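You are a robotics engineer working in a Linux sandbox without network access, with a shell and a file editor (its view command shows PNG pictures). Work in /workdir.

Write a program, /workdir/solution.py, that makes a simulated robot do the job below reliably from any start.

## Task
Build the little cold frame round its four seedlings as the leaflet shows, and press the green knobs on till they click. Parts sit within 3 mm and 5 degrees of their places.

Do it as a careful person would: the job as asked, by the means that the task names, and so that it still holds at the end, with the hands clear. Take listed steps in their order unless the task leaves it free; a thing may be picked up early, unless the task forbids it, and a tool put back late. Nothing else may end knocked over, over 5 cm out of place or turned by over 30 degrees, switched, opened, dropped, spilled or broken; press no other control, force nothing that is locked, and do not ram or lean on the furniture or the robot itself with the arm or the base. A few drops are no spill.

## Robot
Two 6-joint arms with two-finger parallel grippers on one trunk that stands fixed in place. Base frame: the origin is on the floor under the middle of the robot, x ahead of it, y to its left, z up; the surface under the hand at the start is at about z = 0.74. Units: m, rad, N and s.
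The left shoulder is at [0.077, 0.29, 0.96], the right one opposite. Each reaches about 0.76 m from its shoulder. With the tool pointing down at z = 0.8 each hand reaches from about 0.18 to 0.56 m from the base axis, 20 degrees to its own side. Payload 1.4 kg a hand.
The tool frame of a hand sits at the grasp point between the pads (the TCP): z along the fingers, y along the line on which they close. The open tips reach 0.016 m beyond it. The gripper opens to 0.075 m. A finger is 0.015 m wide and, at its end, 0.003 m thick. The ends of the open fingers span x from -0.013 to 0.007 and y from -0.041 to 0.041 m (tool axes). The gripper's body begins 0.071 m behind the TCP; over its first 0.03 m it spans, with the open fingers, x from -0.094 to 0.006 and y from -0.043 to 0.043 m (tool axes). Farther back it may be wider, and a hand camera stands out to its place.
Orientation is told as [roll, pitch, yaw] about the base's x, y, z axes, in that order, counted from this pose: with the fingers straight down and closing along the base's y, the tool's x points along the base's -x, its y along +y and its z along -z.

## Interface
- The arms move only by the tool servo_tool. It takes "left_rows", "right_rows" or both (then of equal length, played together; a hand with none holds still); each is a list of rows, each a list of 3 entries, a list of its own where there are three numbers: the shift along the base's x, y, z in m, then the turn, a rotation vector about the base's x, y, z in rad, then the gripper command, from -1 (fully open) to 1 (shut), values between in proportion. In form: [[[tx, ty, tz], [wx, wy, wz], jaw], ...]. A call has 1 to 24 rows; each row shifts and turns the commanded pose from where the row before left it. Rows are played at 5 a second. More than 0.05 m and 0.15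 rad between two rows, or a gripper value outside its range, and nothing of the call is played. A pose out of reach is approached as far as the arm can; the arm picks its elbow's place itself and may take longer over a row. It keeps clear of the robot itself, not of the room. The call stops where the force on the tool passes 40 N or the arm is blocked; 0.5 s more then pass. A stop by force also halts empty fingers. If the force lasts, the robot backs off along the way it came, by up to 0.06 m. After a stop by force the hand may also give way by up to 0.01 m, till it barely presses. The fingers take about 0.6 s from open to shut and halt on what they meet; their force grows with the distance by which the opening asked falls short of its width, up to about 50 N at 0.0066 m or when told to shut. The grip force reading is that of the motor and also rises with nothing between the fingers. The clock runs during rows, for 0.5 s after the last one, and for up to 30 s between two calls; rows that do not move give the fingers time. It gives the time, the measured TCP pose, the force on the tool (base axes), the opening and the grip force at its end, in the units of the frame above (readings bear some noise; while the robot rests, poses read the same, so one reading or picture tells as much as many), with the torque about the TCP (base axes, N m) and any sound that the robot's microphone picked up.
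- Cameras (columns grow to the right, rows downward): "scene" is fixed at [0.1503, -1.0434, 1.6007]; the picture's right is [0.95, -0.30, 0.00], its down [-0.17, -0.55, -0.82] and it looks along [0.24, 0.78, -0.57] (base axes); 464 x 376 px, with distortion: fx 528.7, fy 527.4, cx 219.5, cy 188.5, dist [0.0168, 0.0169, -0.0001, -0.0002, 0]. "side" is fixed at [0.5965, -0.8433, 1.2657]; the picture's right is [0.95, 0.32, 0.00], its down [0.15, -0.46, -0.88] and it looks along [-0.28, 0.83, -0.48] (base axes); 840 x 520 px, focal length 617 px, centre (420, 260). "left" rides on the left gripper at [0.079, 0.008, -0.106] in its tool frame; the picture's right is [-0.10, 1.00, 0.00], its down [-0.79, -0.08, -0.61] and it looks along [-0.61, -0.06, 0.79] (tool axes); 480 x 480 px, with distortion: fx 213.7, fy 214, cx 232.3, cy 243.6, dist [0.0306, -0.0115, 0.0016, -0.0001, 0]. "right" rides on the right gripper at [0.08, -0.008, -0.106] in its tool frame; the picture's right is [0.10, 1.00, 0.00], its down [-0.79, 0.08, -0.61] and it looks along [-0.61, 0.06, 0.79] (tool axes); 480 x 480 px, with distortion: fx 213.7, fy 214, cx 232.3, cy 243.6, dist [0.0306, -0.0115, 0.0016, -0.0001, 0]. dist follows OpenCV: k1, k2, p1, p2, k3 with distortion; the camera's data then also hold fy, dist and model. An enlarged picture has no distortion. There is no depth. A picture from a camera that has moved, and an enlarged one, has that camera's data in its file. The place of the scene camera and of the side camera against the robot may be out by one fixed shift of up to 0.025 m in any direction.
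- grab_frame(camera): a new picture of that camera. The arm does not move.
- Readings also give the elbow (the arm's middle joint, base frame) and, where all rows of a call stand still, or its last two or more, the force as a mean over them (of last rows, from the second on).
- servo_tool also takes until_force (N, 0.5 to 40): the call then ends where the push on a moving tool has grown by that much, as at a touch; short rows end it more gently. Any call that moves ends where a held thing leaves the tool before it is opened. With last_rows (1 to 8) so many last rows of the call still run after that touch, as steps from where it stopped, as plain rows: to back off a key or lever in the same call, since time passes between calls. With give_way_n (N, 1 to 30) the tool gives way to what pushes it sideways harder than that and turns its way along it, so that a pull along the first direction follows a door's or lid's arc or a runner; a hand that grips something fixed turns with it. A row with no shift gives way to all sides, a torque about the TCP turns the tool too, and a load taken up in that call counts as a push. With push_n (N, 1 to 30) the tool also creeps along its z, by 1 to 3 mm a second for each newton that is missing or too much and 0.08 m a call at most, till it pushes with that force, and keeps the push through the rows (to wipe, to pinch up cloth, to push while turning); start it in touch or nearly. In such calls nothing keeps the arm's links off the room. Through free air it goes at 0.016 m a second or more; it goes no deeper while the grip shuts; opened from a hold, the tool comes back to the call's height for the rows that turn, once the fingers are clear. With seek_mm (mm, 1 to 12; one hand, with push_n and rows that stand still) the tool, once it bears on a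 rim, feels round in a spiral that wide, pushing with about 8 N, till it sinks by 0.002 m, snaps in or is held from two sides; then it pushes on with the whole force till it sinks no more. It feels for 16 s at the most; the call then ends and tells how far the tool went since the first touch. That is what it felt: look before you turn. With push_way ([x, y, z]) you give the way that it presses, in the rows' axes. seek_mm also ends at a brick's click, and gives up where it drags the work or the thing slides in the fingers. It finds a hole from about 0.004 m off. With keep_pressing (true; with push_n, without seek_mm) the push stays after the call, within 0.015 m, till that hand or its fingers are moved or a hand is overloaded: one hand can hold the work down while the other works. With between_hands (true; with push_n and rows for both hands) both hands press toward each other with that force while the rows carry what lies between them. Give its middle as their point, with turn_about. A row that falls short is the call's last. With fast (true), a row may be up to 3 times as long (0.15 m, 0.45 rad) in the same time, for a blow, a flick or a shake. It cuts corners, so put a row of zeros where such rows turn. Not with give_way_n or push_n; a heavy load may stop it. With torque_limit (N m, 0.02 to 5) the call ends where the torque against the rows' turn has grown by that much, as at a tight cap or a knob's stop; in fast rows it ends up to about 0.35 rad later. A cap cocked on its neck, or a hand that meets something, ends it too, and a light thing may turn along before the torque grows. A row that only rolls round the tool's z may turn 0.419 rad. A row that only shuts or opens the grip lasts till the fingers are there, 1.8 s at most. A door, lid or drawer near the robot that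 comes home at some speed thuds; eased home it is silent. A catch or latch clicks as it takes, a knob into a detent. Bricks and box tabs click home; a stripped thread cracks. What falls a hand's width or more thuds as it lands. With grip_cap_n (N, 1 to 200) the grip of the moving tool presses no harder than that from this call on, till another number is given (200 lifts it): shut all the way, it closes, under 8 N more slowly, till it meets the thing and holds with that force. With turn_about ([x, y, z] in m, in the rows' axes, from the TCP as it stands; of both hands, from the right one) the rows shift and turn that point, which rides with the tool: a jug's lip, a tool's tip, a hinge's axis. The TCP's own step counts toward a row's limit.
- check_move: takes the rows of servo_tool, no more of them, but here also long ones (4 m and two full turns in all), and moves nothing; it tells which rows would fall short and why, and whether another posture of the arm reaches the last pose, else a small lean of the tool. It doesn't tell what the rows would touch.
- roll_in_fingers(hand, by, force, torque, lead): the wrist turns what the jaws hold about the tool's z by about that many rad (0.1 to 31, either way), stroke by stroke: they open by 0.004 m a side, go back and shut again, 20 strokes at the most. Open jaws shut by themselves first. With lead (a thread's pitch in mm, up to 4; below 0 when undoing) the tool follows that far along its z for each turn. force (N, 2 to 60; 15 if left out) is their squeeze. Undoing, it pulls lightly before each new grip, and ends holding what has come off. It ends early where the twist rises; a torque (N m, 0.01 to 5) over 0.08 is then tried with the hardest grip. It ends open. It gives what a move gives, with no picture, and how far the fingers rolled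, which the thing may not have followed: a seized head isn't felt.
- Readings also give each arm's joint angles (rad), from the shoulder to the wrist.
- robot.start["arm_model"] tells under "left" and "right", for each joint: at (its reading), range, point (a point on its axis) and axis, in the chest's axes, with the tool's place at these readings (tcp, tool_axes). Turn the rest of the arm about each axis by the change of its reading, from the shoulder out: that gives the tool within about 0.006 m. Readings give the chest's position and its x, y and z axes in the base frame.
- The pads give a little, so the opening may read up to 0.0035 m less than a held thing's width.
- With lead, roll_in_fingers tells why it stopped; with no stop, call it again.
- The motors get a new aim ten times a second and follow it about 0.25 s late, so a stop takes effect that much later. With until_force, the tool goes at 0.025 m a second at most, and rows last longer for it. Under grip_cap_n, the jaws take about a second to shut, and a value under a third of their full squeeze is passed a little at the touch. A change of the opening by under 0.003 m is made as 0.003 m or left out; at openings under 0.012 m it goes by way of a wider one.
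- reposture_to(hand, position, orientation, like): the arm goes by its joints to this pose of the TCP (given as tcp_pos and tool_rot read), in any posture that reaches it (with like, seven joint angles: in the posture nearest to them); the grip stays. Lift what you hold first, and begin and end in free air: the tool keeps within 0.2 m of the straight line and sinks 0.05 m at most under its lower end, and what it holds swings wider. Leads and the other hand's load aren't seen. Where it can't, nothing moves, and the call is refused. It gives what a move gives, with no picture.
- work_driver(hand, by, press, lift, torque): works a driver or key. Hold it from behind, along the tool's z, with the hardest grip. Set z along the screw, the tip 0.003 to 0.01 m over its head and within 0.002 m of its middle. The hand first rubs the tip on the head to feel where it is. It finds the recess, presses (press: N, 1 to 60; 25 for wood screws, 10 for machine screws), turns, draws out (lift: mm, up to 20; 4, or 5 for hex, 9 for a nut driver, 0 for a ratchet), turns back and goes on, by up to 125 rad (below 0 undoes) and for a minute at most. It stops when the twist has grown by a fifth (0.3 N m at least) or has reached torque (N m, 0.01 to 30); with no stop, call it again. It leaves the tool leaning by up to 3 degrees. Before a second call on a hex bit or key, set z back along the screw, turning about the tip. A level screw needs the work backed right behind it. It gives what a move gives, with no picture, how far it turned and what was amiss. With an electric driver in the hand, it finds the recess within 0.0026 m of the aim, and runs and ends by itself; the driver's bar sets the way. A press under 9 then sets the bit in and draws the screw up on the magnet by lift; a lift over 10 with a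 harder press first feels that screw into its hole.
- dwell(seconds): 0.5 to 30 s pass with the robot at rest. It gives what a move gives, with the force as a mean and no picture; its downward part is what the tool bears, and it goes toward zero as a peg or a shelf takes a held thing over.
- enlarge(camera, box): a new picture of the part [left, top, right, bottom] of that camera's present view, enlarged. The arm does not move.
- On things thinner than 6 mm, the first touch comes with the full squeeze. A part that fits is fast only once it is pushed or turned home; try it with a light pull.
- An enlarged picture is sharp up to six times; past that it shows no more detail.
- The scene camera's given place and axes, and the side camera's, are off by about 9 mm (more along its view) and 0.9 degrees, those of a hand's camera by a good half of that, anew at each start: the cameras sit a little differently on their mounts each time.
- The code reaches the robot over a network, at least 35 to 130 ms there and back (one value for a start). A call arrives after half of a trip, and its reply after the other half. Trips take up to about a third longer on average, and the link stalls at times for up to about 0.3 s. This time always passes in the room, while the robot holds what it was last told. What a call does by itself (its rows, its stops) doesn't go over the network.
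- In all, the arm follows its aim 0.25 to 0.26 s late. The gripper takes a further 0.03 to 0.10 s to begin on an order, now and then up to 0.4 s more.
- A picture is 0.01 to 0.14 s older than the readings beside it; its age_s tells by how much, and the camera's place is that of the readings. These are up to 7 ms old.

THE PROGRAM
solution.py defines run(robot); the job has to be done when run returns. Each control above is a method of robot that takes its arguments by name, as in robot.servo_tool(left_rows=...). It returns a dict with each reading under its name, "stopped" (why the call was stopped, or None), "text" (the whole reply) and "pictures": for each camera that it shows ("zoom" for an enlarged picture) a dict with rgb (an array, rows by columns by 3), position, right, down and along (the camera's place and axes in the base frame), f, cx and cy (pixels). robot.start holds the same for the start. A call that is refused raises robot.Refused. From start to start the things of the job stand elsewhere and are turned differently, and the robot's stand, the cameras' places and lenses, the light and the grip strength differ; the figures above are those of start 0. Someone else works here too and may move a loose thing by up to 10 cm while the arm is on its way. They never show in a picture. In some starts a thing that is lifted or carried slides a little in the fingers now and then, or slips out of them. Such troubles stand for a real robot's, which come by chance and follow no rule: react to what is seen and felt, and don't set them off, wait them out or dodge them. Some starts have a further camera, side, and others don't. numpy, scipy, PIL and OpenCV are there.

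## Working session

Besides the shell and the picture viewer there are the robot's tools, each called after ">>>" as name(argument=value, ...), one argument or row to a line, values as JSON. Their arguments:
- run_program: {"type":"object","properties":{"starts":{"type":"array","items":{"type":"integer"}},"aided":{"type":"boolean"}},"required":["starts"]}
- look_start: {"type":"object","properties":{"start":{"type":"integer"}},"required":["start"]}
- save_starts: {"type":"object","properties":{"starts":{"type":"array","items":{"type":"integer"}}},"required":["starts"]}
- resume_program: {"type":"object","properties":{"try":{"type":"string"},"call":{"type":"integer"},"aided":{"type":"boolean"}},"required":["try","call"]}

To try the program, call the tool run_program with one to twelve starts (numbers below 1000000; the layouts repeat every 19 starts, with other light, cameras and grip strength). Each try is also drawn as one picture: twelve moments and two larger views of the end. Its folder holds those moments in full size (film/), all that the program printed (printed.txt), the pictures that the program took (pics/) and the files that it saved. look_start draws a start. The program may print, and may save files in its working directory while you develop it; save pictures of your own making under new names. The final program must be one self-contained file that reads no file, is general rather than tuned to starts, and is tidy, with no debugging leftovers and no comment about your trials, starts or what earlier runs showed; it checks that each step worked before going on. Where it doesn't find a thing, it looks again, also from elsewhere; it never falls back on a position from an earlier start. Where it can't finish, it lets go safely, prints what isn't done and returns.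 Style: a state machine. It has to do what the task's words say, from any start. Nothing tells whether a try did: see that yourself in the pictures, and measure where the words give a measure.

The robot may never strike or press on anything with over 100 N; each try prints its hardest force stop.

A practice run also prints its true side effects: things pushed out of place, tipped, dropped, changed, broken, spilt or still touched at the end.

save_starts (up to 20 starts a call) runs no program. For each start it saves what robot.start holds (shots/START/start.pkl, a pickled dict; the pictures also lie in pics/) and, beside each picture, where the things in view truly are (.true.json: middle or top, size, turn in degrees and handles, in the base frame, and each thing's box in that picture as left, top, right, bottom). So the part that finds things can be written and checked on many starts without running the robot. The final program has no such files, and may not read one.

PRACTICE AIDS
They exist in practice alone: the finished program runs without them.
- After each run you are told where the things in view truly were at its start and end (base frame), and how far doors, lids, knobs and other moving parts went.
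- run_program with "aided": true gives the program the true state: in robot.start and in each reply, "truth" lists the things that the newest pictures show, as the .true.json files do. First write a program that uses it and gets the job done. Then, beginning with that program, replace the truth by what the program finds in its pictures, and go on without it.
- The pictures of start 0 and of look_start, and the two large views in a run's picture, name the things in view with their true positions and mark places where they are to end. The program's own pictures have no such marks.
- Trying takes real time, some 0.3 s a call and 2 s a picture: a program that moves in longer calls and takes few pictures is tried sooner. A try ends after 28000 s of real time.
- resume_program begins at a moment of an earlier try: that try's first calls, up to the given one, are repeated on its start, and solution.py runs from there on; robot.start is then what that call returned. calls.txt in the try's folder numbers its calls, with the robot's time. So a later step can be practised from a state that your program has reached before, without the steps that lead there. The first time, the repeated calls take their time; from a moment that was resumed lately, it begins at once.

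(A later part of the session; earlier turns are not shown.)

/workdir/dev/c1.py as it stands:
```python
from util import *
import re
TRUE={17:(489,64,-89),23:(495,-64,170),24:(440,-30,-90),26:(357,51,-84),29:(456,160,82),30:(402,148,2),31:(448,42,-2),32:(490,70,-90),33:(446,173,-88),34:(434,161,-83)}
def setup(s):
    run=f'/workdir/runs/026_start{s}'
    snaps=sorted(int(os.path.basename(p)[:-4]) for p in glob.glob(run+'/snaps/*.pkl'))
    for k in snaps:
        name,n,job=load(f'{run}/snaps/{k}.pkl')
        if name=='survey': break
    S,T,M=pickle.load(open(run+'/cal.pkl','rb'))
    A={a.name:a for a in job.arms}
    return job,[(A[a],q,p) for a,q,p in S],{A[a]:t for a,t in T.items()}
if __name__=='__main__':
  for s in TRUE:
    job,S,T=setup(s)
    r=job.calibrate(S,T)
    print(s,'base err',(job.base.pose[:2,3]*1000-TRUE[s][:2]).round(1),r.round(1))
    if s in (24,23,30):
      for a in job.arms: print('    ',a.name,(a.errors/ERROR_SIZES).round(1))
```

```bash
cd /workdir; cat src/e_bench.py
```

```text
from d_arm import *

# ----------------------------------------------------------------------------
# The bench: both arms, the things on the table, and ways to look at them.
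# ----------------------------------------------------------------------------

PARKED = np.array([-0.5, 0.0, 1.55, 1.4, np.pi / 2, -0.5])
UNSEEN = Thing('unseen', np.eye(4), shape=Shape([
    block((170, 900), 800, (740, 890)),
    np.vstack([block((520, 900), 800, [740] * 2), block((670, 900), 800, [1000] * 2)])], spacing=400))
FINGER_TIPS = np.array([[0.004, OPEN / 2, 0.012], [0.004, -OPEN / 2, 0.012]])
FOUND, CONFIRMED, PLAIN, CERTAIN = 0.3, 0.45, 0.55, 0.7
ATTITUDES = np.array([turn('z', yaw) @ turn('y', tilt) for tilt in np.arange(0, 181, 20) * DEG
                      for yaw in np.linspace(0, 2 * np.pi, int(16 * np.sin(tilt)) + 2)[1:]])
MARKS = ('base', 'post', 'frame', 'knob', 'post rack', 'pane rack')
SLIDE_DOUBT = spread(2, 2, yaw=0.7)
HAND_DOUBT = spread(1.5, 1.5, 1.0, 0.3, 0.3, 0.3, about=shift(0.05, 0, -0.1))

# For each kind that stands on the table: how many there are, and the least score of a match.
STOCK = {'leaflet': (1, 0.6), 'frame': (1, 0.7), 'post rack': (1, 0.55), 'pane rack': (1, 0.5),
         'lid': (2, 0.72), 'pot': (4, 0.55), 'knob': (4, 0.3)}


def holder_doubt(thing):
    """How a thing may stand otherwise in its holder, on the table, or where it has fallen."""
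    if thing.leans():
        sway = 7 if thing.kind == 'knob' else 2
        return spread(4, 4, 1, sway, sway, 5, about=inverse(thing.pose) @ shift(*thing.middle()))
    if thing.parent is None:
        return spread(4, 4, 0.5, 0.2, 0.2, 3 * bool(thing.shape.symmetry))
    return spread(2.5, 0.4, 0.3, 2, 0.2, 0.4) if 'pane' in thing.kind else spread(0.7, 0.7, 0.4, 0.4, 0.4, 1.5)


def jumps(node, hand=None):
    """The node's offset, and others farther away than a fit reaches: across the table, or between a hand's pads."""
    steps = np.vstack([np.zeros(3), ring(0.01, 0, count=6), ring(0.02, 0, count=6)])
    plane = turn('z', heading((hand or node).pose)) @ turn('x', 90 * DEG * bool(hand))
    shifted = node.offset @ shift(*(carry(plane, steps) @ node.pose[:3, :3]).T)
    return [*shifted, *turn('y', np.array([-8, 8, -16, 16, -25, 25] if hand else []) * DEG) @ node.offset]


class Trouble(Exception):
    """A step did not work."""


class Bench:
    def __init__(self, robot):
        self.arms = [Arm(robot, 'left'), Arm(robot, 'right')]
        self.things = []
        self.base, self.table = None, None
        self.grooves = collections.defaultdict(float)

    def all(self, kind):
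        return [thing for thing in self.things if thing.kind == kind]

    def racks(self):
        return self.all('post rack') + self.all('pane rack')

    def missing(self):
        return [kind for kind, (count, _) in STOCK.items() if len(self.all(kind)) < count]

    def riders(self, node):
        return [thing for thing in self.things if thing.rides_on(node)]

    def other(self, arm):
        return self.arms[arm is self.arms[0]]

    def obstacles(self, arm):
        unseen = [] if self.all('leaflet') and len(self.racks()) == 2 else [UNSEEN]
        return [thing for thing in self.things if thing is not arm.held] + [STAND] + unseen + self.other(arm).parts()

    # Getting about.

    def travel(self, arm, joints):
        legs = arm.route(joints, self.obstacles(arm))
        if legs is None and self.park(self.other(arm)):
            legs = arm.route(joints, self.obstacles(arm))
        if legs is None:
            raise Trouble(f'the {arm.name} arm finds no clear way')
        stop = arm.swing(legs)
        if stop:
            raise Trouble(f'the {arm.name} arm was stopped on its way: {stop}')

    def park(self, arm):
        """Takes the arm out of the way if it can. Tells whether it moved."""
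        legs = abs(arm.joints - PARKED).max() > 0.15 and arm.route(PARKED, self.obstacles(arm))
        return bool(legs) and not arm.swing(legs)

    def make_way(self, arm, postures):
        if arm.room(postures, self.other(arm).parts(), table=False).min() < 0.03:
            self.park(self.other(arm))

    def tour(self, arm, postures):
        """Takes the arm to each of the postures, always to the nearest one next."""
        left = list(postures)
        while left:
            self.travel(arm, left.pop(int(np.argmin(norm(np.array(left) - arm.joints)))))
            yield

    # Looking.

    def look(self, arm, points=None, margin=12):
        """A view from the arm's camera, enlarged to the points."""
        parts = arm.parts()[:3] + self.other(arm).parts()
        screens = [carry(part.pose, solid) for part in parts for solid in part.shape.solids[:2 if part is parts[2] else None]]
        view = View(arm.snap(points, margin), arm.mount, arm.hand, screens, arm.table_colour)
        if points is None and arm.table_colour is None:
            view.measure_table()
            arm.table_colour = view.table_colour
        return view

    def first_clear(self, arm, postures, costs, points=None):
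        """The cheapest of the postures in which the arm has room, and from which the other arm leaves the points in view."""
        order = np.argsort(costs)[:np.isfinite(costs).sum()]
        screens = [] if points is None else self.other(arm).parts()[2:]
        for first in range(0, min(len(order), 1500), 20):
            batch = order[first:first + 20]
            for k in batch[arm.room(postures[batch], self.obstacles(arm)) > 0.025]:
                eye = arm.cameras(postures[k])[:3, 3]
                if sum(screen.hides(points, eye).mean() for screen in screens) < 0.15:
                    return k
        raise Trouble(f'the {arm.name} arm finds no place to look from')

    def cover(self, arm, points, count):
        """Postures that together show the points from near by, each from several places."""
        postures = arm.postures[arm.frames(arm.postures)[3][:, 2, 3] > 0.98]
        shown, distance = arm.in_sight(postures, points)
        eyes, chosen = arm.cameras(postures)[:, :3, 3], []
        steepness = (eyes[:, 2:] - points[:, 2]) / distance
        worth, need = shown * ramp(distance, 0.8, 0.5) * ramp(steepness, 0.45, 0.8), np.ones(len(points))
        for _ in range(count):
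            fresh = np.all([norm(eyes - eyes[k]) > 0.1 for k in chosen], axis=0)
            chosen.append(self.first_clear(arm, postures, -(worth @ need) * fresh))
            need *= 1 - 0.6 * worth[chosen[-1]]
        return postures[chosen]

    def watch(self, arm, points, elevation=50 * DEG, away=0.0):
        """Takes the arm to where it sees the points well, and at least so far away from where it looks from now.

        A part in the other hand is watched obliquely to that hand's own view, and past its fingers.
        """
        postures, other = np.vstack([arm.joints, arm.postures]), self.other(arm)
        shown, distance = arm.in_sight(postures, points)
        eyes = arm.cameras(postures)[:, :3, 3]
        sights = unit(eyes - points.mean(0))
        costs = 20 * (1 - shown.mean(1)) + distance.mean(1).clip(0.22, None) / 0.08 + 0.3 * norm(postures - arm.joints)
        costs += ((np.arcsin(sights[:, 2]) - elevation) / (15 * DEG)) ** 2 + 8 * (norm(eyes - eyes[0]) < away)
        costs[0] -= 1.0
        if other.held:
            own_sight = other.cameras(other.joints)[:2, 3] - points.mean(0)[:2]
            costs += 10 * (abs(unit(sights[:, :2]) @ unit(own_sight)) - 0.4) ** 2
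            hidden, fingers = np.ones(len(costs)), other.parts()[:2]
            for k in np.argsort(costs)[:300]:
                eye = eyes[k] + other.held.middle() - points.mean(0)
                places = carry(other.held.pose, edges_toward(other.held, eye)[:, :3])
                hidden[k] = sum(finger.hides(places, eye).mean() for finger in fingers)
            costs += 10 * hidden
        best = self.first_clear(arm, postures, costs, points)
        if best:
            self.travel(arm, postures[best])

    def nearer_arm(self, point):
        return self.arms[int(point[1] < 0)]

    def match(self, views, thing, freedom, holder, sure=0.0):
        """Fits the thing, and the holder with what is fixed to it, to the views. Gives the two matching shares.

        Where a share is less than sure, it tries farther around.
        """
        marks = [other for other in self.things if holder and other.rides_on(holder) and other is not thing and other.kind in MARKS]
        hand = thing.parent if thing.parent is not holder else None
        freedoms = {holder: SLIDE_DOUBT} if holder else {}
        freedoms.update({view.parent: HAND_DOUBT for view in views if marks or not hand})
        task = {**freedoms, thing: freedom}, [thing] + marks, views, self.things
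        known, holder_known = thing.offset, holder and holder.offset
        shares = fit(*task)
        if min(shares[0], max(shares[1:], default=1)) < sure:
            node = thing if hand else holder or thing
            shares = best_fit(node, jumps(node, hand), *task, max(0.04, CONFIRMED - shares[0]))
        share, holder_share = shares[0], max(shares[1:], default=0)
        if holder and max(share, holder_share) < FOUND:
            holder.offset = holder_known
        if share < FOUND:
            thing.offset = known
        elif thing.kind == 'post' and not hand and self.face_post(thing, views):
            raise Trouble('the grooves of a post face another way than they seemed to')
        return share, holder_share

    # Calibration.

    def sight_fingers(self, arm):
        """Where the tips of the open fingers are in the camera's frame, or None."""
        arm.grip(OPEN)
        picture = arm.snap(carry(arm.hand.pose, block((-10, 7), 42, (-15, 16)) * MM), 20)
        fingers = [Thing('finger', pose, arm.hand, FINGER_EDGES) for pose in finger_poses(OPEN)]
        for depth in (0, 10, -10, 20, -20):
            view = View(picture, arm.mount @ shift(z=depth * MM), arm.hand)
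            for size in (1.0, 0.3):
                shares = fit({view: size * spread(4, 4, 4, 0.5, 0.5, 0.5)}, fingers, [view])
            if shares.min() > 0.55:
                return carry(inverse(view.offset), FINGER_TIPS)
        return None

    def sight_base(self, view):
        """The base's pose as a view from an arm that is not yet calibrated has it, or None."""
        found = search(SHAPES['base'], [view], level=TABLE + BOARD * MM, count=1)[0][0]
        for yaw in (0, 90, 12, -12, 45, -45):
            base = Thing('base', found @ turn('z', yaw * DEG))
            ray = unit((inverse(base.pose) @ view.pose)[:3, 3])
            if fit({base: np.c_[spread(8, 8, 8, 3, 3, 4), np.r_[0.03 * ray, 0, 0, 0]]}, [base], [view]) > 0.75:
                fit({base: spread(5, 5, 5, 2, 2, 2)}, [base], [view])
                return base.pose
        return None

    def varied_postures(self, arm, count):
        """Postures that show the whole base and differ as much as they can."""
        shown, distance = arm.in_sight(arm.postures, self.base.corners())
        steep = arm.cameras(arm.postures)[:, 2, 3] - TABLE > 0.55 * distance.mean(1)
        postures = arm.postures[shown.all(1) & steep & (distance.mean(1) < 0.5)]
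        apart, chosen = norm(postures - postures.mean(0)), []
        for _ in range(count):
            chosen.append(postures[self.first_clear(arm, postures, -apart)])
            apart = np.min([norm((postures - joints) * (2, 2, 2, 2, 2, 0.7)) for joints in chosen], axis=0)
        return chosen

    def calibrate(self, sightings, tips):
        """Finds the arms' errors and the base's place. Gives the misfit of each sighting.

        sightings: (arm, read joints, the base in the camera); tips: for each arm, its finger tips in the camera.
        """
        def unpack(values):
            errors = dict(zip(self.arms, values[3:].reshape(2, -1) * ERROR_SIZES))
            return shift(*values[:2], TABLE + BOARD * MM) @ turn('z', values[2]), errors

        def misfits(values):
            base, errors = unpack(values)
            poses = [arm.tool_at(joints, errors[arm]) @ arm.mount_at(errors[arm]) @ seen for arm, joints, seen in sightings]
            of_base = untwist(inverse(base) @ np.array(poses)) / ([0.8 * MM] * 3 + [0.15 * DEG] * 3)
            of_tips = [(carry(arm.mount_at(errors[arm]), seen) - FINGER_TIPS) / (0.2 * MM) for arm, seen in tips.items()]
            return np.r_[of_base.ravel(), np.ravel(of_tips), values[3:]]

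        start = np.r_[self.base.pose[:2, 3], heading(self.base.pose), np.ravel([arm.errors / ERROR_SIZES for arm in self.arms])]
        solution = least_squares(misfits, start, loss='soft_l1', f_scale=2.5, x_scale='jac')
        self.base.offset, errors = unpack(solution.x)
        for arm in self.arms:
            arm.errors = errors[arm]
            arm.renew_hand()
        return norm(solution.fun[:6 * len(sightings)].reshape(-1, 6))

    # Finding things.

    def spot(self, kind, views):
        """Adds the things of the kind that the views show and that are missing from the known ones."""
        count, least = STOCK[kind]
        for pose, score in search(SHAPES[kind], views, count=count + 2):
            known = self.all(kind)
            if score > least and len(known) < count and all(norm((pose - thing.pose)[:2, 3]) > 0.025 for thing in known):
                thing = Thing(kind, pose)
                fit({thing: spread(6, 6, yaw=4 * bool(thing.shape.symmetry))}, [thing], views, self.things)
                self.things.append(thing)
                if 'rack' in kind:
                    self.fill_rack(thing)

    def face_post(self, post, views):
        """Turns the post so that its grooves are where the views so far show them. Gives the quarter turns."""
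        signs = self.grooves[post] + sum(groove_signs(post, view, self.things) for view in views)
        quarters = int(np.argmax(signs + np.roll(signs, -1)))
        post.offset = post.offset @ turn('z', quarters * 90 * DEG)
        self.grooves[post] = np.roll(signs, -quarters)
        return quarters

    def faces_known(self, post):
        return (self.grooves[post][:2] - self.grooves[post][2:]).min() > 0.8

    def find_again(self, holder, views):
        """Moves the base or a rack to where the views show it."""
        known = holder.offset
        found = [pose @ turn('z', np.pi * (pose[:2, 0] @ known[:2, 0] < 0)) for pose, _ in search(holder.shape, views, known[2, 3], 3)]
        best_fit(holder, [known] + found, {holder: spread(6, 6, yaw=4)}, [holder], views, self.things, 0.1)

    def outline_table(self):
        """The table reaches at least as far as the things that stand on it."""
        corners = np.vstack([thing.corners() for thing in self.things])
        self.table = ConvexHull(corners[corners[:, 2] < TABLE + 5 * MM, :2]).equations

    def on_table(self, poses, margin=-0.015):
        return (poses[..., :2, 3] @ self.table[:, :2].T + self.table[:, 2]).max(-1) < margin

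    def close_views(self, points):
        arm, views = self.nearer_arm(points.mean(0)), []
        for elevation, away in ((80, 0.0), (45, 0.12)):
            self.watch(arm, points, elevation * DEG, away)
            views.append(self.look(arm, points, 25))
        return views

    def green_guesses(self, thing, views, others):
        """Near views and poses for a lost pot or knob: every attitude, with its green where no other thing explains it."""
        spots = Spots(thing.kind, views, others)
        for _ in range(3):
            place, votes = spots.take_best()
            if votes > Spots.LEAST:
                near = self.close_views(place + block(*[thing.shape.radius + 0.03] * 2, 0.02))
                place = Spots(thing.kind, views + near * 3, others).take_best(np.c_[place - 0.05, place + 0.05])[0]
                poses = shift(*place) @ ATTITUDES @ shift(*-Thing(thing.kind, STANDING).mark())
                heights = clearance([Thing(thing.kind, poses)], [])
                if Spots(thing.kind, near).votes(place[None]) > Spots.LEAST:
                    yield near, poses[heights > min(heights.max(), 0) - 0.015]

    def pale_guesses(self, thing, views, others):
        """Near views and poses for a lost part: where it seems to rest on the table or on a board, and tipped from there."""
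        found = [Thing(thing.kind, pose) for rest in RESTS.get(thing.kind, []) for level in (TABLE, TABLE + BOARD * MM)
                 for pose, score in search(thing.shape, views, level, 10, rest) if score > FOUND and self.on_table(pose, 0.11)]
        found = [guess for guess in found if clearance([guess], others, table=False)[0] > -4 * MM]
        found.sort(key=lambda guess: -fit({guess: holder_doubt(guess)}, [guess], views, others)[0])
        yaw, roll, pitch = grid((0, 180), (0, -15, 15), (0, -15, 15)).T * DEG
        for guess in found[:4]:
            middle = shift(*guess.middle())
            near = self.close_views(guess.middle() + block(*[thing.shape.radius] * 2, 0.02))
            yield near, middle @ turn('z', yaw) @ turn('x', roll) @ turn('y', pitch) @ inverse(middle) @ guess.pose

    def examine(self, thing, views, poses):
        """Finds out how a part stands or lies, beginning at each of the poses. Tells whether it is there."""
        freedom, thing.parent = spread(6, 6, 6, 8, 8, 8 * bool(thing.shape.symmetry), about=shift(*thing.shape.centre)), None
        best_fit(thing, poses, {thing: freedom, **{view.parent: HAND_DOUBT for view in views}}, [thing], views, self.things)
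        if (abs(carry(inverse(self.base.pose), thing.middle()[None])[0, :2]) < self.base.shape.skin.max(0)[:2]).all():
            thing.ride(self.base)
        if thing.kind == 'post':
            self.grooves.pop(thing, None)
            self.face_post(thing, views)
        if self.match(views, thing, 0.3 * freedom, thing.parent)[0] < (CONFIRMED if thing.kind in GREENS else PLAIN):
            return False
        height = thing.corners()[:, 2].min() - TABLE
        if not thing.parent and height < 6 * MM:
            thing.offset = shift(z=-height) @ thing.pose if lean(thing.pose) > 4 * DEG else upright(thing.pose, TABLE)
        return True

    def seek(self, thing, views, others):
        """Looks for a lost part in its holder, and then all over the table. Tells whether it is found."""
        last = thing.offset, thing.parent
        if thing.parent and self.match(self.close_views(thing.corners()), thing, holder_doubt(thing), thing.parent, CERTAIN)[0] > CONFIRMED:
            return True
        guesses = self.green_guesses if thing.kind in GREENS else self.pale_guesses
        if any(self.examine(thing, *guess) for guess in guesses(thing, views, others)):
            return True
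        thing.offset, thing.parent = last
        return False

    def fill_rack(self, rack):
        if rack.kind == 'post rack':
            self.things += [Thing('post', shift(0, y * MM, BOARD * MM), rack) for y in POST_HOLES]
        else:
            self.things += [Thing('long pane' if y > 0 else 'short pane', shift(0, y * MM, SLOT_FLOOR * MM), rack) for y in PANE_SLOTS]

    def check_rack(self, rack):
        """Measures a rack and its parts from near by, from further places where a view leaves doubts."""
        parts = [thing for thing in self.riders(rack) if thing is not rack]
        posts = [part for part in parts if part.kind == 'post']
        points = np.vstack([part.corners() for part in parts + [rack]])
        arm = self.nearer_arm(points.mean(0))
        for elevation in (60, 80, 45):
            self.watch(arm, points[::max(1, len(points) // 30)], elevation * DEG)
            views = [self.look(arm, points, 30)]
            for size in (2.0, 0.5):
                shares = list(fit({rack: size * spread(4, 4, 0.5, yaw=2)}, [rack], views, self.things))
            shares += [fit({part: holder_doubt(part)}, [part], views, self.things)[0] for part in parts]
            for post in posts:
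                self.face_post(post, views)
            if min(shares) > FOUND and all(map(self.faces_known, posts)):
                return
```

```bash
cd /workdir; cat src/g_job.py
```

```text
from f_plan import *

# ----------------------------------------------------------------------------
# The job, as a state machine: each state is a method that returns the next one.
# ----------------------------------------------------------------------------

SETBACKS = 10


class Lost(Trouble):
    """A thing is not where it should be."""

    def __init__(self, thing):
        super().__init__(f'the {thing.kind} is not where it should be')
        self.thing = thing


def is_flat(thing):
    return thing.kind not in ('pot', 'knob', 'lid')


def grip_doubt(thing, size=1.0):
    """How a held thing may lie otherwise between the pads."""
    sway = 0.2 if is_flat(thing) else size
    return spread(2 * size, 0.25, 2 * size, sway, 2 * size, sway, about=inverse(thing.offset))


def seat_doubt(thing):
    """How a thing may stand otherwise where it has been put."""
    return spread(1, 1, 1, 1, 1, 1 * bool(thing.shape.symmetry))


def straighten(thing):
    """A flat thing lies flat between the pads: takes the rest out of its offset in the hand."""
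    if is_flat(thing):
        tool = inverse(thing.offset)
        axis = np.eye(3)[abs(tool[:3, 1]).argmax()]
        axis *= axis @ tool[:3, 1] / abs(axis @ tool[:3, 1])
        thing.offset = inverse(stepped(tool, [*-axis * (axis @ tool[:3, 3]), *np.cross(tool[:3, 1], axis)]))


def foot_misses(thing, goal):
    """For the corners of the thing's foot: the way from where they would be at the goal to where they are."""
    corners = np.vstack(thing.shape.solids)
    foot = corners[corners[:, 2] < corners[:, 2].min() + 1 * MM] * ((1, 1, 1) if thing.shape.symmetry else (0, 0, 1))
    return carry(thing.pose, foot) - carry(goal, foot)


def level_miss(thing, goal):
    return norm(foot_misses(thing, goal)[:, :2]).max()


def sits_on(thing, seat):
    """Whether the thing is in its seat, turned any of the ways that look alike."""
    off, symmetry = inverse(seat.pose) @ thing.pose, thing.shape.symmetry or 1e-6
    turned = (heading(off) + symmetry / 2) % symmetry - symmetry / 2
    return norm(off[:3, 3]) < 3 * MM and np.hypot(lean(off), turned) < 5 * DEG


def has_clicked(arm):
    return 'snap' in arm.heard or 'click' in arm.heard


class Job(Planner):
    def __init__(self, robot):
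        super().__init__(robot)
        self.move, self.origin, self.goal, self.anchor = None, None, None, None
        self.troubles, self.surveys, self.surveyed, self.unpressed, self.lost = [], 0, False, [], []
        self.unchecked = [['pot'], ['pot', 'post'], ['lid']]

    def run(self):
        state = self.wake
        while state:
            try:
                state = state()
            except Trouble as trouble:
                self.troubles.append(trouble)
                state = self.recover if len(self.troubles) <= SETBACKS else self.give_up

    # Before the building.

    def wake(self):
        """Calibrates each arm by looking at the base from many postures."""
        for arm in self.arms:
            self.park(arm)
        sightings, tips, misfits, self.base = [], {}, np.zeros(0), None
        for arm in self.arms:
            self.find_base(arm)
            for count, _ in enumerate(self.tour(arm, self.varied_postures(arm, 7 + len(self.troubles)))):
                if arm not in tips and (seen := self.sight_fingers(arm)) is not None:
                    tips[arm] = seen
                view = self.look(arm, self.base.corners(), 25)
                pose = self.sight_base(view)
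                if pose is not None:
                    pose = pose @ turn('z', np.pi * (pose[:2, 0] @ self.base.pose[:2, 0] < 0))
                    sightings.append((arm, arm.read_joints(), inverse(view.pose) @ pose))
                if sightings and (count == 1 or count >= 6):
                    misfits = self.calibrate(sightings, tips)
            self.park(arm)
        if len(tips) < 2 or (misfits < 6).sum() < 0.8 * max(14, len(misfits)):
            raise Trouble('the arms are not calibrated')
        self.things.append(self.base)
        self.lay_out_seats()
        return self.survey

    def half_table(self, arm):
        return grid(np.arange(0.24, 0.8, 0.04), np.arange(-0.1, 0.6, 0.04) * -arm.side, [TABLE])

    def find_base(self, arm):
        middle = grid(np.arange(0.3, 0.6, 0.04), np.arange(-0.15, 0.3, 0.04), [TABLE])
        for _ in self.tour(arm, self.cover(arm, middle, 3 + len(self.troubles))):
            pose = self.sight_base(self.look(arm))
            if pose is not None:
                self.base = self.base or Thing('base', upright(pose, TABLE + BOARD * MM))
                return
        raise Trouble('the base is not to be seen')

    def survey(self):
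        """Finds whatever is not known yet, and the holders anew. Each survey looks from more places than the last."""
        self.surveys += 1
        views = []
        for arm in self.arms:
            arm.opening = 0.0
            views += [self.look(arm) for _ in self.tour(arm, self.cover(arm, self.half_table(arm), min(3 + self.surveys, 7)))]
            self.park(arm)
        for holder in [self.base] + self.racks():
            self.find_again(holder, views)
        for kind in GREENS:
            spots = Spots(kind, views)
            self.lost += [thing for thing in self.loose(kind) if thing not in self.lost and spots.votes(thing.mark()[None]) < Spots.LEAST]
        for kind in self.missing():
            self.spot(kind, views)
        if self.missing():
            raise Trouble(f'a {self.missing()[0]} is not to be seen')
        for rack in self.racks():
            if len(self.riders(rack)) > 1:
                self.check_rack(rack)
        if self.table is None:
            self.outline_table()
        for thing in list(self.lost):
            if self.seek(thing, views, [other for other in self.things if other not in self.lost]):
                self.lost.remove(thing)
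        if self.lost:
            raise Trouble(f'a {self.lost[0].kind} is not to be found')
        self.surveyed = True
        return self.choose

    # One part after another.

    def choose(self):
        self.move = None
        if not self.surveyed:
            return self.survey
        if any('pop' in arm.heard for arm in self.arms):
            self.unpressed = [seat for seat in self.seats['knob'] if seat.part]
        for arm in self.arms:
            arm.heard = ''
        kind = next((kind for kind in self.seats if self.free_seats(kind)), None)
        if self.unpressed:
            self.move = self.plan_press(self.unpressed[0])
        elif self.unchecked and not any(map(self.free_seats, self.unchecked[0])):
            return self.inspect
        elif kind:
            self.move = (self.plan_righting() or self.plan_freeing() or self.plan_slide(kind) or self.plan_clearing()
                         or self.plan_move(kind))
        return self.grasp if self.move else self.finish

    def reach(self, arm, tool, rise):
        """Takes the hand to a height above the tool pose."""
        postures = arm.posture(shift(z=np.array([0, rise])) @ tool)[0]
        self.make_way(arm, postures)
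        self.travel(arm, postures[1])

    def observe(self, arms, thing, freedom, holder, points, sure):
        return self.match([self.look(arm, points, 25) for arm in arms], thing, freedom, holder, sure)

    def sight(self, arms, thing, size=1.0):
        """Measures a thing that stands on the table or in its holder. Tells whether it is there."""
        return self.observe(arms, thing, size * holder_doubt(thing), thing.parent, thing.corners(), CERTAIN * (size >= 1))[0] >= FOUND

    def grasp(self):
        arm, thing, grasp, seat = self.move
        handling = HANDLING[thing.kind]
        arm.opening = handling_at(thing.kind, thing.pose).opening
        self.reach(arm, standing(thing.pose) @ grasp, handling.lift)
        eyes = [arm]
        if not self.sight(eyes, thing):
            eyes = [arm, self.other(arm)]
            self.watch(eyes[1], thing.corners(), 40 * DEG)
            if not self.sight(eyes, thing):
                raise Lost(thing)
        for _ in range(3):
            arm.bring(standing(thing.pose) @ grasp, until_force=12)
            self.sight(eyes, thing, 0.4)
            if norm((standing(thing.pose) @ grasp - arm.hand.pose)[:3, 3] * (1, 1, 0.7)) < 1.8 * MM:
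                break
        off = untwist(inverse(arm.hand.pose) @ thing.pose @ grasp)
        arm.grip(0.0, grip_cap_n=handling.squeeze)
        self.check_hold(arm, thing)
        if not isinstance(seat, Seat):
            return self.slide
        if seat in self.unpressed:
            self.anchor = arm.hand.pose
            return self.press
        self.origin, lift = Seat(thing.kind, standing(thing.offset), thing.parent), self.lift(thing)
        thing.parent, thing.offset = arm.hand, twist(off * (1, 0, 1, 1, 1, 1)) @ inverse(grasp)
        arm.held = thing
        self.unseat(thing)
        arm.glide([[0, 0, height, 0, 0, 0] for height in np.linspace(0, lift, int(lift / 0.04) + 2)[1:]])
        return self.carry

    def slide(self):
        arm, handle, _, goal = self.move
        holder, start = handle.parent or handle, standing(handle.pose)
        self.shifts[holder] += 1
        moves = stepped(start, np.linspace(0, 1, 9)[1:, None] * step_between(start, goal.pose)) @ inverse(start)
        arm.glide(step_between(arm.hand.pose, moves @ arm.hand.pose))
        holder.offset = moves[-2] @ holder.offset
        arm.grip(HANDLING[handle.kind].opening)
        arm.rise(HANDLING[handle.kind].lift)
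        if holder is not self.base:
            self.check_rack(holder)
        elif not self.sight([arm], holder, 1.5):
            raise Lost(holder)
        return self.choose

    def holds(self, arm, thing):
        width = HANDLING[thing.kind].width
        return max(1.5 * MM, 0.8 * width - 0.5 * MM) < arm.read('width') < width + 2 * MM

    def check_hold(self, arm, thing):
        if not self.holds(arm, thing):
            raise Lost(thing)

    def best_turn(self, seat):
        """How to turn the held part at the seat, or None if the arm can't bring it there as it is held."""
        arm, thing = self.move[:2]
        handling = HANDLING[thing.kind]
        turns = turn('z', np.array(handling.turns) * 2 * np.pi / handling.grasps.shape[1])
        costs = rate(arm, seat.pose @ turns @ inverse(thing.offset), seat.hover, handling.width + 2 * RELEASE_GAP, self.fixtures(thing), 0.1)
        return Node(turns[costs.argmin()], seat) if np.isfinite(costs.min()) else None

    def carry(self):
        arm, thing, _, seat = self.move
        self.check_hold(arm, thing)
        straighten(thing)
        self.observe([arm], thing, grip_doubt(thing), None, thing.corners(), FOUND)
        self.goal = self.best_turn(seat)
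        if not self.goal:
            raise Trouble(f'the {thing.kind} can not be brought to its place as it is held')
        self.reach(arm, self.goal.pose @ inverse(thing.offset), seat.hover)
        if seat.parent:
            self.watch(self.other(arm), self.scene_points(), 35 * DEG)
        return self.insert

    def scene_points(self):
        """Corners of a box around the seat and the part that hangs over it."""
        thing, seat = self.move.thing, self.move.seat
        corners = np.vstack(thing.shape.solids)
        half = np.maximum(abs(corners[:, :2]).max(0) + 0.012, 0.055 if thing.kind == 'knob' else 0.04)
        return carry(self.goal.pose, block(*half, (-0.01, seat.entry + min(corners[:, 2].max(), 0.05))))

    def measure(self, size=1.0):
        """Measures the part against its seat, with the cameras of both hands. Gives its matching share."""
        arm, thing, _, seat = self.move
        if arm.held:
            self.check_hold(arm, thing)
            straighten(thing)
        freedom = grip_doubt(thing, size) if arm.held else seat_doubt(thing)
        points = np.vstack([self.scene_points(), thing.corners()])
        sure = (CERTAIN if size >= 1 else CONFIRMED) if arm.held else 0.0
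        share, holder_share = self.observe(self.arms if seat.parent else [arm], thing, freedom, seat.parent, points, sure)
        if seat.parent and holder_share < FOUND:
            raise Lost(seat.parent)
        return share

    def align(self, offset, tolerance):
        """Brings the held part to an offset from its seat."""
        arm, thing, _, seat = self.move
        for attempt in range(7):
            goal = offset @ self.goal.pose
            poised = norm((thing.pose - goal)[:3, 2]) < 3 * DEG and abs((thing.pose - goal)[2, 3]) < 2 * MM
            if poised and level_miss(thing, goal) < tolerance * (1 + 0.1 * attempt):
                return
            arm.bring(goal @ inverse(thing.offset), until_force=10)
            self.measure(0.5)

    def height(self):
        """How far the part's foot is above its seat, at the highest."""
        return foot_misses(self.move.thing, self.goal.pose)[:, 2].max()

    def lower(self):
        """Lets the part down, at first only into the mouth of its seat. Tells whether it has gone all the way."""
        arm, thing, _, seat = self.move
        self.anchor = arm.hand.pose
        for level in (max(seat.entry - 7 * MM, -3 * MM), -3 * MM):
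            if self.height() > max(level, 0) + 1 * MM:
                if arm.rise(level - self.height(), until_force=8) or self.height() > max(level, 0) + 4.5 * MM:
                    break
        self.measure(0.7)
        return self.height() < HANDLING[thing.kind].home and level_miss(thing, self.goal.pose) < 4 * MM

    def insert(self):
        """Tries the seat till the part goes in, each time a little farther from where the cameras have it."""
        arm, thing, _, seat = self.move
        self.measure()
        if 'pane' in thing.kind:
            self.align(shift(z=seat.hover), 1.5 * MM)
        for attempt in range(9):
            aside = 0.3 * MM * max(attempt - 1, 0) * np.array([np.cos(2.4 * attempt), np.sin(2.4 * attempt)])
            self.align(shift(*aside, seat.entry + 3 * MM), 1.0 * MM if seat.parent and thing.kind != 'pot' else 1.4 * MM)
            if self.lower():
                return self.press if seat in self.seats['knob'] else self.release
            arm.rise(seat.entry + 5 * MM - self.height())
            if attempt % 3 == 2 and seat.parent:
                self.watch(self.other(arm), self.scene_points(), 35 * DEG, away=0.15)
            self.measure()
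        raise Trouble(f'the {thing.kind} does not go in')

    def press(self):
        """Pushes the knob down, harder and harder, till it clicks. One that has clicked before may stay silent."""
        arm, seat = self.move.arm, self.move.seat
        for force in (6, 11, 16, 20, 24, 27, 30, 33, 35, 35):
            if has_clicked(arm) or arm.bear(force, self.anchor):
                break
        for _ in range(5):
            if arm.load() > 3:
                arm.bear(1, self.anchor)
        if seat in self.unpressed:
            self.unpressed.remove(seat)
        elif not has_clicked(arm):
            raise Trouble('the knob does not click')
        return self.release

    def release(self):
        arm, thing, _, seat = self.move
        arm.grip(HANDLING[thing.kind].width + 2 * RELEASE_GAP)
        arm.held = None
        thing.ride(seat.parent)
        arm.rise(min(seat.hover, 0.06))
        return self.choose if seat.part is thing else self.verify

    def verify(self):
        """Checks that the part stays where it was put, from further places before it is taken to be amiss."""
        arm, thing, _, seat = self.move
        final, seen = seat in self.seats[thing.kind], False
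        for elevation in (None, 55, 35):
            if elevation:
                self.watch(arm, self.scene_points(), elevation * DEG, away=0.12)
            thing.offset = seat.offset @ self.goal.offset
            seen = self.measure() >= CONFIRMED
            if seen and (not final or thing.kind == 'knob' or sits_on(thing, seat)):
                break
        else:
            raise Trouble(f'the {thing.kind} is not in its place') if seen else Lost(thing)
        if not final:
            return self.choose
        if thing.kind == 'knob' and not has_clicked(arm):
            self.unpressed.append(seat)
        seat.part = thing
        if thing.kind == 'frame':
            for upper in self.seats['knob'] + self.seats['lid']:
                upper.offset, upper.parent = inverse(seat.offset) @ upper.offset, thing
        return self.choose

    def inspect(self):
        """Looks a finished step over with both hands. A part that has come out of its place is put in anew."""
        seats = [seat for kind in self.unchecked[0] for seat in self.seats[kind]]
        points = np.vstack([seats[0].parent.corners()] + [seat.part.corners()[::8] for seat in seats])
        for elevation, away in ((45, 0.0), (65, 0.12)):
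            for arm in self.arms:
                self.watch(arm, points, elevation * DEG, away)
            views = [self.look(arm, points, 25) for arm in self.arms]
            shares = [self.match(views, seat.part, seat_doubt(seat.part), seat.parent)[0] for seat in seats]
            seats = [seat for seat, share in zip(seats, shares) if share < CONFIRMED or not sits_on(seat.part, seat)]
            if not seats:
                self.unchecked.pop(0)
                return self.choose
        thing = seats[0].part
        self.unseat(thing)
        raise Lost(thing)

    # Setbacks, and the end.

    def refuge(self):
        """Where to put the held part down: as near as can be to where it came from, and not where that has failed."""
        thing = self.move.thing
        failed = [move.seat.pose for move in self.failures if move.thing is thing]

        def effort(stop):
            return norm((stop.pose - self.origin.pose)[:3, 3]) + any(norm((stop.pose - pose)[:3, 3]) < 0.01 for pose in failed)

        return next(filter(self.best_turn, sorted([self.origin] + self.stops(thing), key=effort)[:40]), None)

    def recover(self):
        """Frees the hand, putting a held part down, and has the table surveyed anew."""
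        trouble, self.surveyed = self.troubles[-1], False
        if not self.seats:
            return self.wake
        lost = [trouble.thing] if isinstance(trouble, Lost) else []
        if self.move:
            arm, thing, _, seat = self.move
            self.failures.append(self.move)
            near_seat = norm((thing.pose - seat.pose)[:2, 3]) < 0.02
            arm.grip(arm.opening)
            if arm.held and self.holds(arm, thing):
                arm.rise(np.clip(seat.pose[2, 3] + seat.hover - thing.pose[2, 3], 0, seat.hover) * near_seat)
                refuge = self.refuge()
                if not refuge:
                    return self.give_up
                self.move = self.move._replace(seat=refuge)
                return self.carry
            if arm.held and near_seat:
                return self.release
            if arm.held:
                thing.parent, thing.offset = self.origin.parent, self.origin.offset
                lost.append(thing)
            self.let_go(arm, thing)
        self.lost = [thing for thing in self.loose(*SEATS) if thing in self.lost + lost]
        return self.choose

    def let_go(self, arm, thing):
        handling = HANDLING[thing.kind]
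        arm.held = None
        arm.grip(handling.opening)
        arm.rise(np.clip(0.96 - arm.hand.pose[2, 3], 0, handling.lift))

    def give_up(self):
        """Lowers a held part till it rests, lets go and tells what is left to do."""
        if self.move:
            arm, thing = self.move[:2]
            if arm.held:
                arm.rise(TABLE - thing.corners()[:, 2].min(), until_force=6)
                thing.ride(None)
            self.let_go(arm, thing)
        left = [f'{len(self.free_seats(kind))} x {kind}' for kind in self.seats if self.free_seats(kind)]
        left += ['a knob that may be loose'] * bool(self.unpressed)
        print(f'Stopped, since {self.troubles[-1]}. Not done: {", ".join(left) if self.seats else "all of it"}.')
        return self.finish

    def finish(self):
        for arm in self.arms:
            self.park(arm)
        return None


def run(robot):
    Job(robot).run()
```

```bash
cd /workdir; cat dev/c3.py; echo ------; cat dev/c4.py; echo -----; cat dev/x_play.py; echo ----; cat dev/suffix.py
```

```text
from c1 import *
job,S,T=setup(24); A={a.name:a for a in job.arms}
D=pickle.load(open('/workdir/runs/027_start24/play.pkl','rb'))
print(len(D),sum(p is None for _,_,p in D))
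prev={}; DD=[]
for a,q,p in D:
    d=np.sign(q-prev.get(a,PARKED)); prev[a]=q
    if p is not None: DD.append((A[a],q,p,d))
def errs():
    R=[];Q=[]
    for a,q,p,d in DD:
        R.append(step_between(job.base.pose,a.tool_at(q,a.errors)@a.mount@p))
        tool=job.base.pose@inverse(p)@inverse(a.mount)
        Q.append(a.posture(tool)[0]-q)
    return np.array(R),np.array(Q)
if __name__=='__main__':
  R,Q=errs(); print('before',np.percentile(norm(R[:,:3])*1000,[50,80,95,100]),np.percentile(norm(R[:,3:])/DEG,[50,80,95,100]))
  job.calibrate([x[:3] for x in DD],T)
  R,Q=errs(); print('after',np.percentile(norm(R[:,:3])*1000,[50,80,95,100]),np.percentile(norm(R[:,3:])/DEG,[50,80,95,100]))
  im=np.full((900,1800,3),255,np.uint8)
  for r,a in enumerate(job.arms):
    idx=[k for k,x in enumerate(DD) if x[0] is a]; q=np.array([DD[k][1] for k in idx]); d=np.array([DD[k][3] for k in idx]); L=levers(a.side,q)
    t=chain(a.side,q)[3]; l6=np.cross(t[:,:3,2],t[:,:3,0])[:,2]*a.side
    X=np.c_[q[:,0],L,l6]; Y=(Q[idx]-np.median(Q[idx],0))/DEG
    for j in range(6):
        x0,y0=j*300,r*450; cv2.rectangle(im,(x0,y0),(x0+299,y0+449),(0,0,0)); lo,hi=X[:,j].min(),X[:,j].max()
        cv2.putText(im,'J%d %.2f..%.2f'%(j+1,lo,hi),(x0+5,y0+15),0,.5,(0,0,0))
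        for g in range(-3,4): cv2.line(im,(x0,y0+225-g*70),(x0+299,y0+225-g*70),(220,220,220))
        if lo<0<hi: cv2.line(im,(int(x0+10-lo/(hi-lo)*280),y0),(int(x0+10-lo/(hi-lo)*280),y0+449),(200,200,200))
        for x,y,s in zip(X[:,j],Y[:,j],d[:,j]): cv2.circle(im,(int(x0+10+(x-lo)/(hi-lo)*280),int(y0+225-np.clip(y,-3.1,3.1)*70)),3,(0,0,255) if s>0 else (255,0,0),-1)
  cv2.imwrite('/workdir/view/a.png',im)
------
from c3 import *
for run,k in (('025_start24',4),('025_start24',10)):
    fr,th,vs,ot=loadfit(run,k); v=vs[0]; rack=th[0]
    a=min(job.arms,key=lambda a:abs(a.mount-v.offset).sum()); q=a.posture(v.parent.pose)[0]
    print(a.name,q,levers(a.side,q),'eye',v.pose[:3,3]*1000,'tcp',v.parent.pose[:3,3]*1000)
    p0=rack.pose.copy(); parts=[t for t in ot if t.parent is rack]
    for size in (2,.5): s=fit({rack:size*spread(4,4,.5,yaw=2)},[rack],vs,ot)
    print(s,step_between(p0,rack.pose)*[1000,1000,1000,57,57,57])
    for size in (2,1,1): s=fit({rack:size*spread(4,4,4,1,1,1)},[rack]+parts,vs,ot)
    print(s,step_between(p0,rack.pose)*[1000,1000,1000,57,57,57])
    Q=np.array([x[1] for x in DD if x[0] is a]); print('range',Q.min(0),Q.max(0))
-----

def probe(self):
    rng = np.random.default_rng(1); out = []
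    for arm in self.arms:
        shown, distance = arm.in_sight(arm.postures, self.base.corners())
        steep = arm.cameras(arm.postures)[:, 2, 3] - TABLE > 0.45 * distance.mean(1)
        P = arm.postures[(shown.mean(1) > .7) & steep & (distance.mean(1) < 0.5)]
        L = levers(arm.side, P)[:, 2:]
        cells = collections.defaultdict(list)
        for k in rng.permutation(len(P)): cells[tuple(np.round(L[k] / .015))].append(k)
        pick = [c[i] for i in range(3) for c in cells.values() if len(c) > i]
        pick = [k for k in pick[:200] if arm.room(P[k][None], self.obstacles(arm))[0] > .03][:75]
        for _ in self.tour(arm, P[pick]):
            view = self.look(arm, self.base.corners(), 25)
            pose = self.sight_base(view)
            if pose is not None:
                pose = pose @ turn('z', np.pi * (pose[:2, 0] @ self.base.pose[:2, 0] < 0))
            out.append((arm.name, arm.read_joints(), None if pose is None else inverse(view.pose) @ pose))
            pickle.dump(out, open('play.pkl', 'wb'))
        self.park(arm)
Job.probe = probe
----


# ---- development harness ----
import os, pickle, time, sys, builtins, traceback, json
np.set_printoptions(precision=2, suppress=True, linewidth=190)
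DEV = dict(n=0, k=0, clock=0.0, out=None, fits=[], job=None)


def trace(*a):
    if DEV['out']:
        print('%4d %6.1f' % (DEV['n'], DEV['clock']), *a, file=DEV['out'], flush=True)


class Recorder:
    def __init__(self, robot):
        self.r, self.start, self.Refused = robot, robot.start, robot.Refused

    def __getattr__(self, name):
        def call(**kw):
            drop = DEV.get('drop')
            if drop and name == 'servo_tool' and drop[0].name + '_rows' in kw and drop[1] in [f.name for f in traceback.extract_stack()]:
                key, DEV['drop'] = drop[0].name + '_rows', None
                k = int(drop[2] * max(len(kw[key]) - 2, 0))
                rows = kw[key][:k] + [[r[0], r[1], 1 - 2 * (HANDLING[drop[0].held.kind].width + 0.012) / OPEN] for r in kw[key][k:k + 2]]
                self.r.servo_tool(**{key: rows})
                reply = self.r.servo_tool(**{key: [[[0, 0, 0], [0, 0, 0], rows[-1][2]]] * 2 + [[[0, 0, 0], [0, 0, 0], 1]] * 3})
                reply['stopped'] = 'test: the held thing left the tool'
                DEV['n'] += 1
            else:
                reply = getattr(self.r, name)(**kw)
            DEV['n'] += 1
            DEV['clock'] = reply.get('clock', DEV['clock'])
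            if name != 'enlarge':
                h = 'left' if 'left_rows' in kw else 'right'
                odd = [l for l in reply['text'].split('\n') if not l.startswith(('left', 'right', 'chest', 'clock', 'truth', 'stopped', 'heard'))] + [(k, reply[k]) for k in reply if not k.startswith(('left', 'right', 'chest', 'clock', 'truth', 'stopped', 'text', 'pictures'))]
                opts = {k: v for k, v in kw.items() if not k.endswith('rows')}
                if opts or reply['stopped'] or odd or DEV.get('all') or sys._getframe(3).f_code.co_name in ('grip', 'bear'):
                    trace('   ', h[0], len(kw.get(h + '_rows', [])), 'rows', opts, 'at', (np.array(reply[h + '_tcp_pos']) * 1000).round(1).tolist(), 'F', reply[h + '_wrist_force'],
                          'w %.1f' % (reply[h + '_width'] * 1000), 'g', reply[h + '_grasp_force'], (reply['stopped'] or '')[:75], odd or '')
            return reply
        return call


def overlay(view, things, others=(), scale=1):
    im = cv2.resize((view.rgb * (0.7 + 0.3 * view.clear[..., None])).astype(np.uint8), None, fx=scale, fy=scale, interpolation=cv2.INTER_CUBIC)
    for k, t in enumerate(things):
        e = visible_edges(t, view, [o for o in others if o.kind != t.kind or norm(o.pose[:3, 3] - t.pose[:3, 3]) > .012])
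        if len(e):
            for p in view.project(carry(t.pose, e[:, :3]))[0]:
                cv2.circle(im, tuple(np.clip((p + .5) * scale * 8 - 4, -1e5, 1e5).astype(int)), 5, (255, 0, 255) if k == 0 else (0, 90, 255), -1, cv2.LINE_AA, 3)
    return im


class Saver(pickle.Pickler):
    def persistent_id(self, o):
        if isinstance(o, Recorder): return ('robot',)
        if isinstance(o, Trouble): return ('trouble', str(o), getattr(o, 'thing', None))
        if isinstance(o, Shape):
            for k, s in [*SHAPES.items(), ('finger', FINGER), ('palm', PALM), ('unseen', UNSEEN.shape), ('stand', STAND.shape)]:
                if s is o: return ('shape', k)
        if isinstance(o, type) and o.__name__ in globals() and globals()[o.__name__] is o: return ('class', o.__name__)
        if isinstance(o, np.ndarray) and o.ndim == 2 and o.shape[1] == 6 and len(o) > 3000: return ('none',)
        if isinstance(o, np.ndarray) and o.ndim >= 2 and o.shape[:2] == (480, 480) and o.dtype == np.float32 and o.ndim == 3: return ('none',)
        if isinstance(o, dict) and 'leaf' in o and 'pale' in o: return ('none',)


class Loader(pickle.Unpickler):
    robot = None
    def persistent_load(self, p):
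        if p[0] == 'robot': return self.robot
        if p[0] == 'trouble': return Lost(p[2]) if p[2] else Trouble(p[1])
        if p[0] == 'shape': return {**SHAPES, 'finger': FINGER, 'palm': PALM, 'unseen': UNSEEN.shape, 'stand': STAND.shape}[p[1]]
        if p == ('class', 'Lost'): return lambda *a: Lost.__new__(Lost, *a)
        if p[0] == 'class': return globals()[p[1]]


def load(path, robot=None):
    l = Loader(open(path, 'rb')); l.robot = robot
    return l.load()


def instrument():
    global fit
    plain = fit
    def logged(freedoms, things, views, others=(), **kw):
        who = sys._getframe(1).f_code.co_name
        k = 1
        while who in ('observe', 'match', '<listcomp>'): k += 1; who = sys._getframe(k).f_code.co_name
        quiet = who in ('sight_base', 'spot', 'sight_fingers', 'best_fit', '<lambda>')
        before = [n.offset for n in freedoms]
        if not quiet:
            DEV['k'] += 1
            with open('fits/%04d.pkl' % DEV['k'], 'wb') as f: Saver(f).dump((freedoms, things, views, list(others)))
        shares = plain(freedoms, things, views, others, **kw)
        if not quiet:
            moved = ['%s %.1f/%.1f' % (getattr(n, 'kind', 'hand')[:5], norm(untwist(inverse(b) @ n.offset)[:3]) * 1000, norm(untwist(inverse(b) @ n.offset)[3:]) / DEG) for n, b in zip(freedoms, before)]
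            trace('  fit', DEV['k'], who, things[0].kind, shares, *moved)
            cv2.imwrite('fits/%04d.jpg' % DEV['k'], np.hstack([overlay(v, things, others) for v in views[:3]])[..., ::-1])
        return shares
    fit = logged
    global best_fit
    plain_best = best_fit
    def logged_best(node, starts, freedoms, things, views, others, *a):
        k = 1
        while (who := sys._getframe(k).f_code.co_name) in ('observe', 'match'): k += 1
        before = inverse(views[0].pose) @ things[0].pose
        if who == 'examine':
            DEV['k'] += 1
            with open('fits/%04d.pkl' % DEV['k'], 'wb') as f: Saver(f).dump((freedoms, things, views, list(others)))
        shares = plain_best(node, starts, freedoms, things, views, others, *a)
        d = untwist(inverse(before) @ inverse(views[0].pose) @ things[0].pose)
        if who in ('examine', 'find_again') or norm(d[:3]) > .003 or norm(d[3:]) > .05:
            if who != 'examine': DEV['k'] += 1
            trace('  JUMP', DEV['k'], who, things[0].kind, shares, '%.1f/%.1f' % (norm(d[:3]) * 1000, norm(d[3:]) / DEG), things[0].pose[:3, 3] * 1000, things[0].pose[:3, 2])
            cv2.imwrite('fits/%04d.jpg' % DEV['k'], np.hstack([overlay(v, things, others) for v in views[:3]])[..., ::-1])
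        return shares
    best_fit = logged_best
    def wrap(name):
        method = getattr(Job, name)
        def state(self):
            m = self.move
            trace('STATE', name, *([m.arm.name, m.thing.kind, m.thing.pose[:3, 3] * 1000, 'to', (m.seat.pose[:3, 3] * 1000).round(), 'tilt %.0f' % (180 - lean(m.grasp) / DEG)] if name == 'grasp' else []))
            with open('snaps/%d.pkl' % DEV['n'], 'wb') as f: Saver(f).dump((name, DEV['n'], self))
            if name == 'choose' and self.seats and any(k in STOP_AFTER and not self.free_seats(k) and self.unchecked[0][-1] != k for k in self.seats): return None
            if name == 'carry' and m.seat in self.seats[m.thing.kind]:
                n = len(self.seats[m.thing.kind]) - len(self.free_seats(m.thing.kind))
                rng = np.random.default_rng()
                if n in DROPS.get(m.thing.kind, []):
                    DROPS[m.thing.kind].remove(n)
                    DEV['drop'] = (m.arm, 'travel' if rng.random() < .8 else 'align', rng.random())
            try: return method(self)
            except Trouble as t:
                trace('TROUBLE', t); print(DEV['n'], name, 'trouble:', t); raise
        state.__name__ = name
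        setattr(Job, name, state)
    for name in STATES:
        if hasattr(Job, name): wrap(name)
    def after(name, note):
        method = getattr(Job, name)
        def noted(self, *a, **k):
            r = method(self, *a, **k); note(self, r, *a); return r
        setattr(Job, name, noted)
    def note_measure(self, r, *a):
        t = self.move.thing; e = step_between(self.goal.pose, t.pose)
        trace('      off', e[:3] * 1000, e[3:] / DEG, 'miss %.1f' % (level_miss(t, self.goal.pose) * 1000))
    after('measure', note_measure)
    glide = Arm.glide
    def noted_glide(self, steps, **k):
        a = self.frames(self.joints)[3]; r = glide(self, steps, **k)
        with open('glides.txt', 'a') as f: print(DEV['n'], self.side, int(bool(r)), *np.round(np.array(steps)[-1] * 1000, 2), *np.round(step_between(a, self.frames(self.joints)[3]) * 1000, 2), file=f)
        return r
    Arm.glide = noted_glide
    def note_cal(self, r, sightings, tips):
        trace('  calibrate', r.round(1), self.base.pose[:2, 3] * 1000)
        pickle.dump(([(a.name, q, s) for a, q, s in sightings], {a.name: t for a, t in tips.items()}, {a.name: a.given_mount for a in self.arms}), open('cal.pkl', 'wb'))
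    after('calibrate', note_cal)
    seek = Job.seek
    def noted_seek(self, thing, views, others):
        with open('fits/seek%d.pkl' % DEV['n'], 'wb') as f: Saver(f).dump((self, thing, views, others))
        r = seek(self, thing, views, others)
        trace('  seek', thing.kind, r, thing.pose[:3, 3] * 1000, 'lean %.0f' % (lean(thing.pose) / DEG), bool(thing.parent)); return r
    Job.seek = noted_seek
    take = Spots.take_best
    def noted_take(self, *a):
        r = take(self, *a); trace('  green', r[0] * 1000, '%.2f' % r[1]); return r
    Spots.take_best = noted_take
    after('spot', lambda self, r, kind, *a: trace('  spot', kind, [(t.pose[:2, 3] * 1000).round().tolist() for t in self.all(kind)]))


STATES = 'wake survey choose grasp slide carry insert press release verify recover relocate inspect give_up finish'.split()
STOP_AFTER, RESUME, AT, DROPS = [], None, None, {}


def run(robot):
    os.makedirs('fits', exist_ok=True); os.makedirs('snaps', exist_ok=True)
    DEV['out'] = open('trace.txt', 'w'); t0 = time.time()
    instrument()
    robot = Recorder(robot)
    if RESUME:
        name, DEV['n'], job = load(RESUME, robot)
        for arm in job.arms:
            errors, arm.errors = arm.errors, 0 * arm.errors
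            arm.postures = arm.sample_postures(); arm.errors = errors
        for k, v in dict(origin=None, anchor=None, troubles=[], surveys=1, surveyed=True, unpressed=[], failures=[], shifts=collections.Counter(), grooves=collections.defaultdict(float), lost=[], table=None, unchecked=[u for u in [['pot'], ['pot', 'post'], ['lid']] if not job.seats or job.free_seats(u[-1])]).items():
            job.__dict__.setdefault(k, v)
        for a in job.arms: a.__dict__.setdefault('heard', '')
        if job.table is None and job.all('leaflet'): job.outline_table()
        job.wake = getattr(job, AT or name)
    else:
        job = Job(robot)
    DEV['job'] = job
    try:
        job.run()
    except Exception:
        traceback.print_exc(file=sys.stdout, limit=-4)
    print('done', {k: sum(s.part is not None for s in v) for k, v in job.seats.items()}, 'real %.0f cpu %.0f' % (time.time() - t0, time.process_time()))
```

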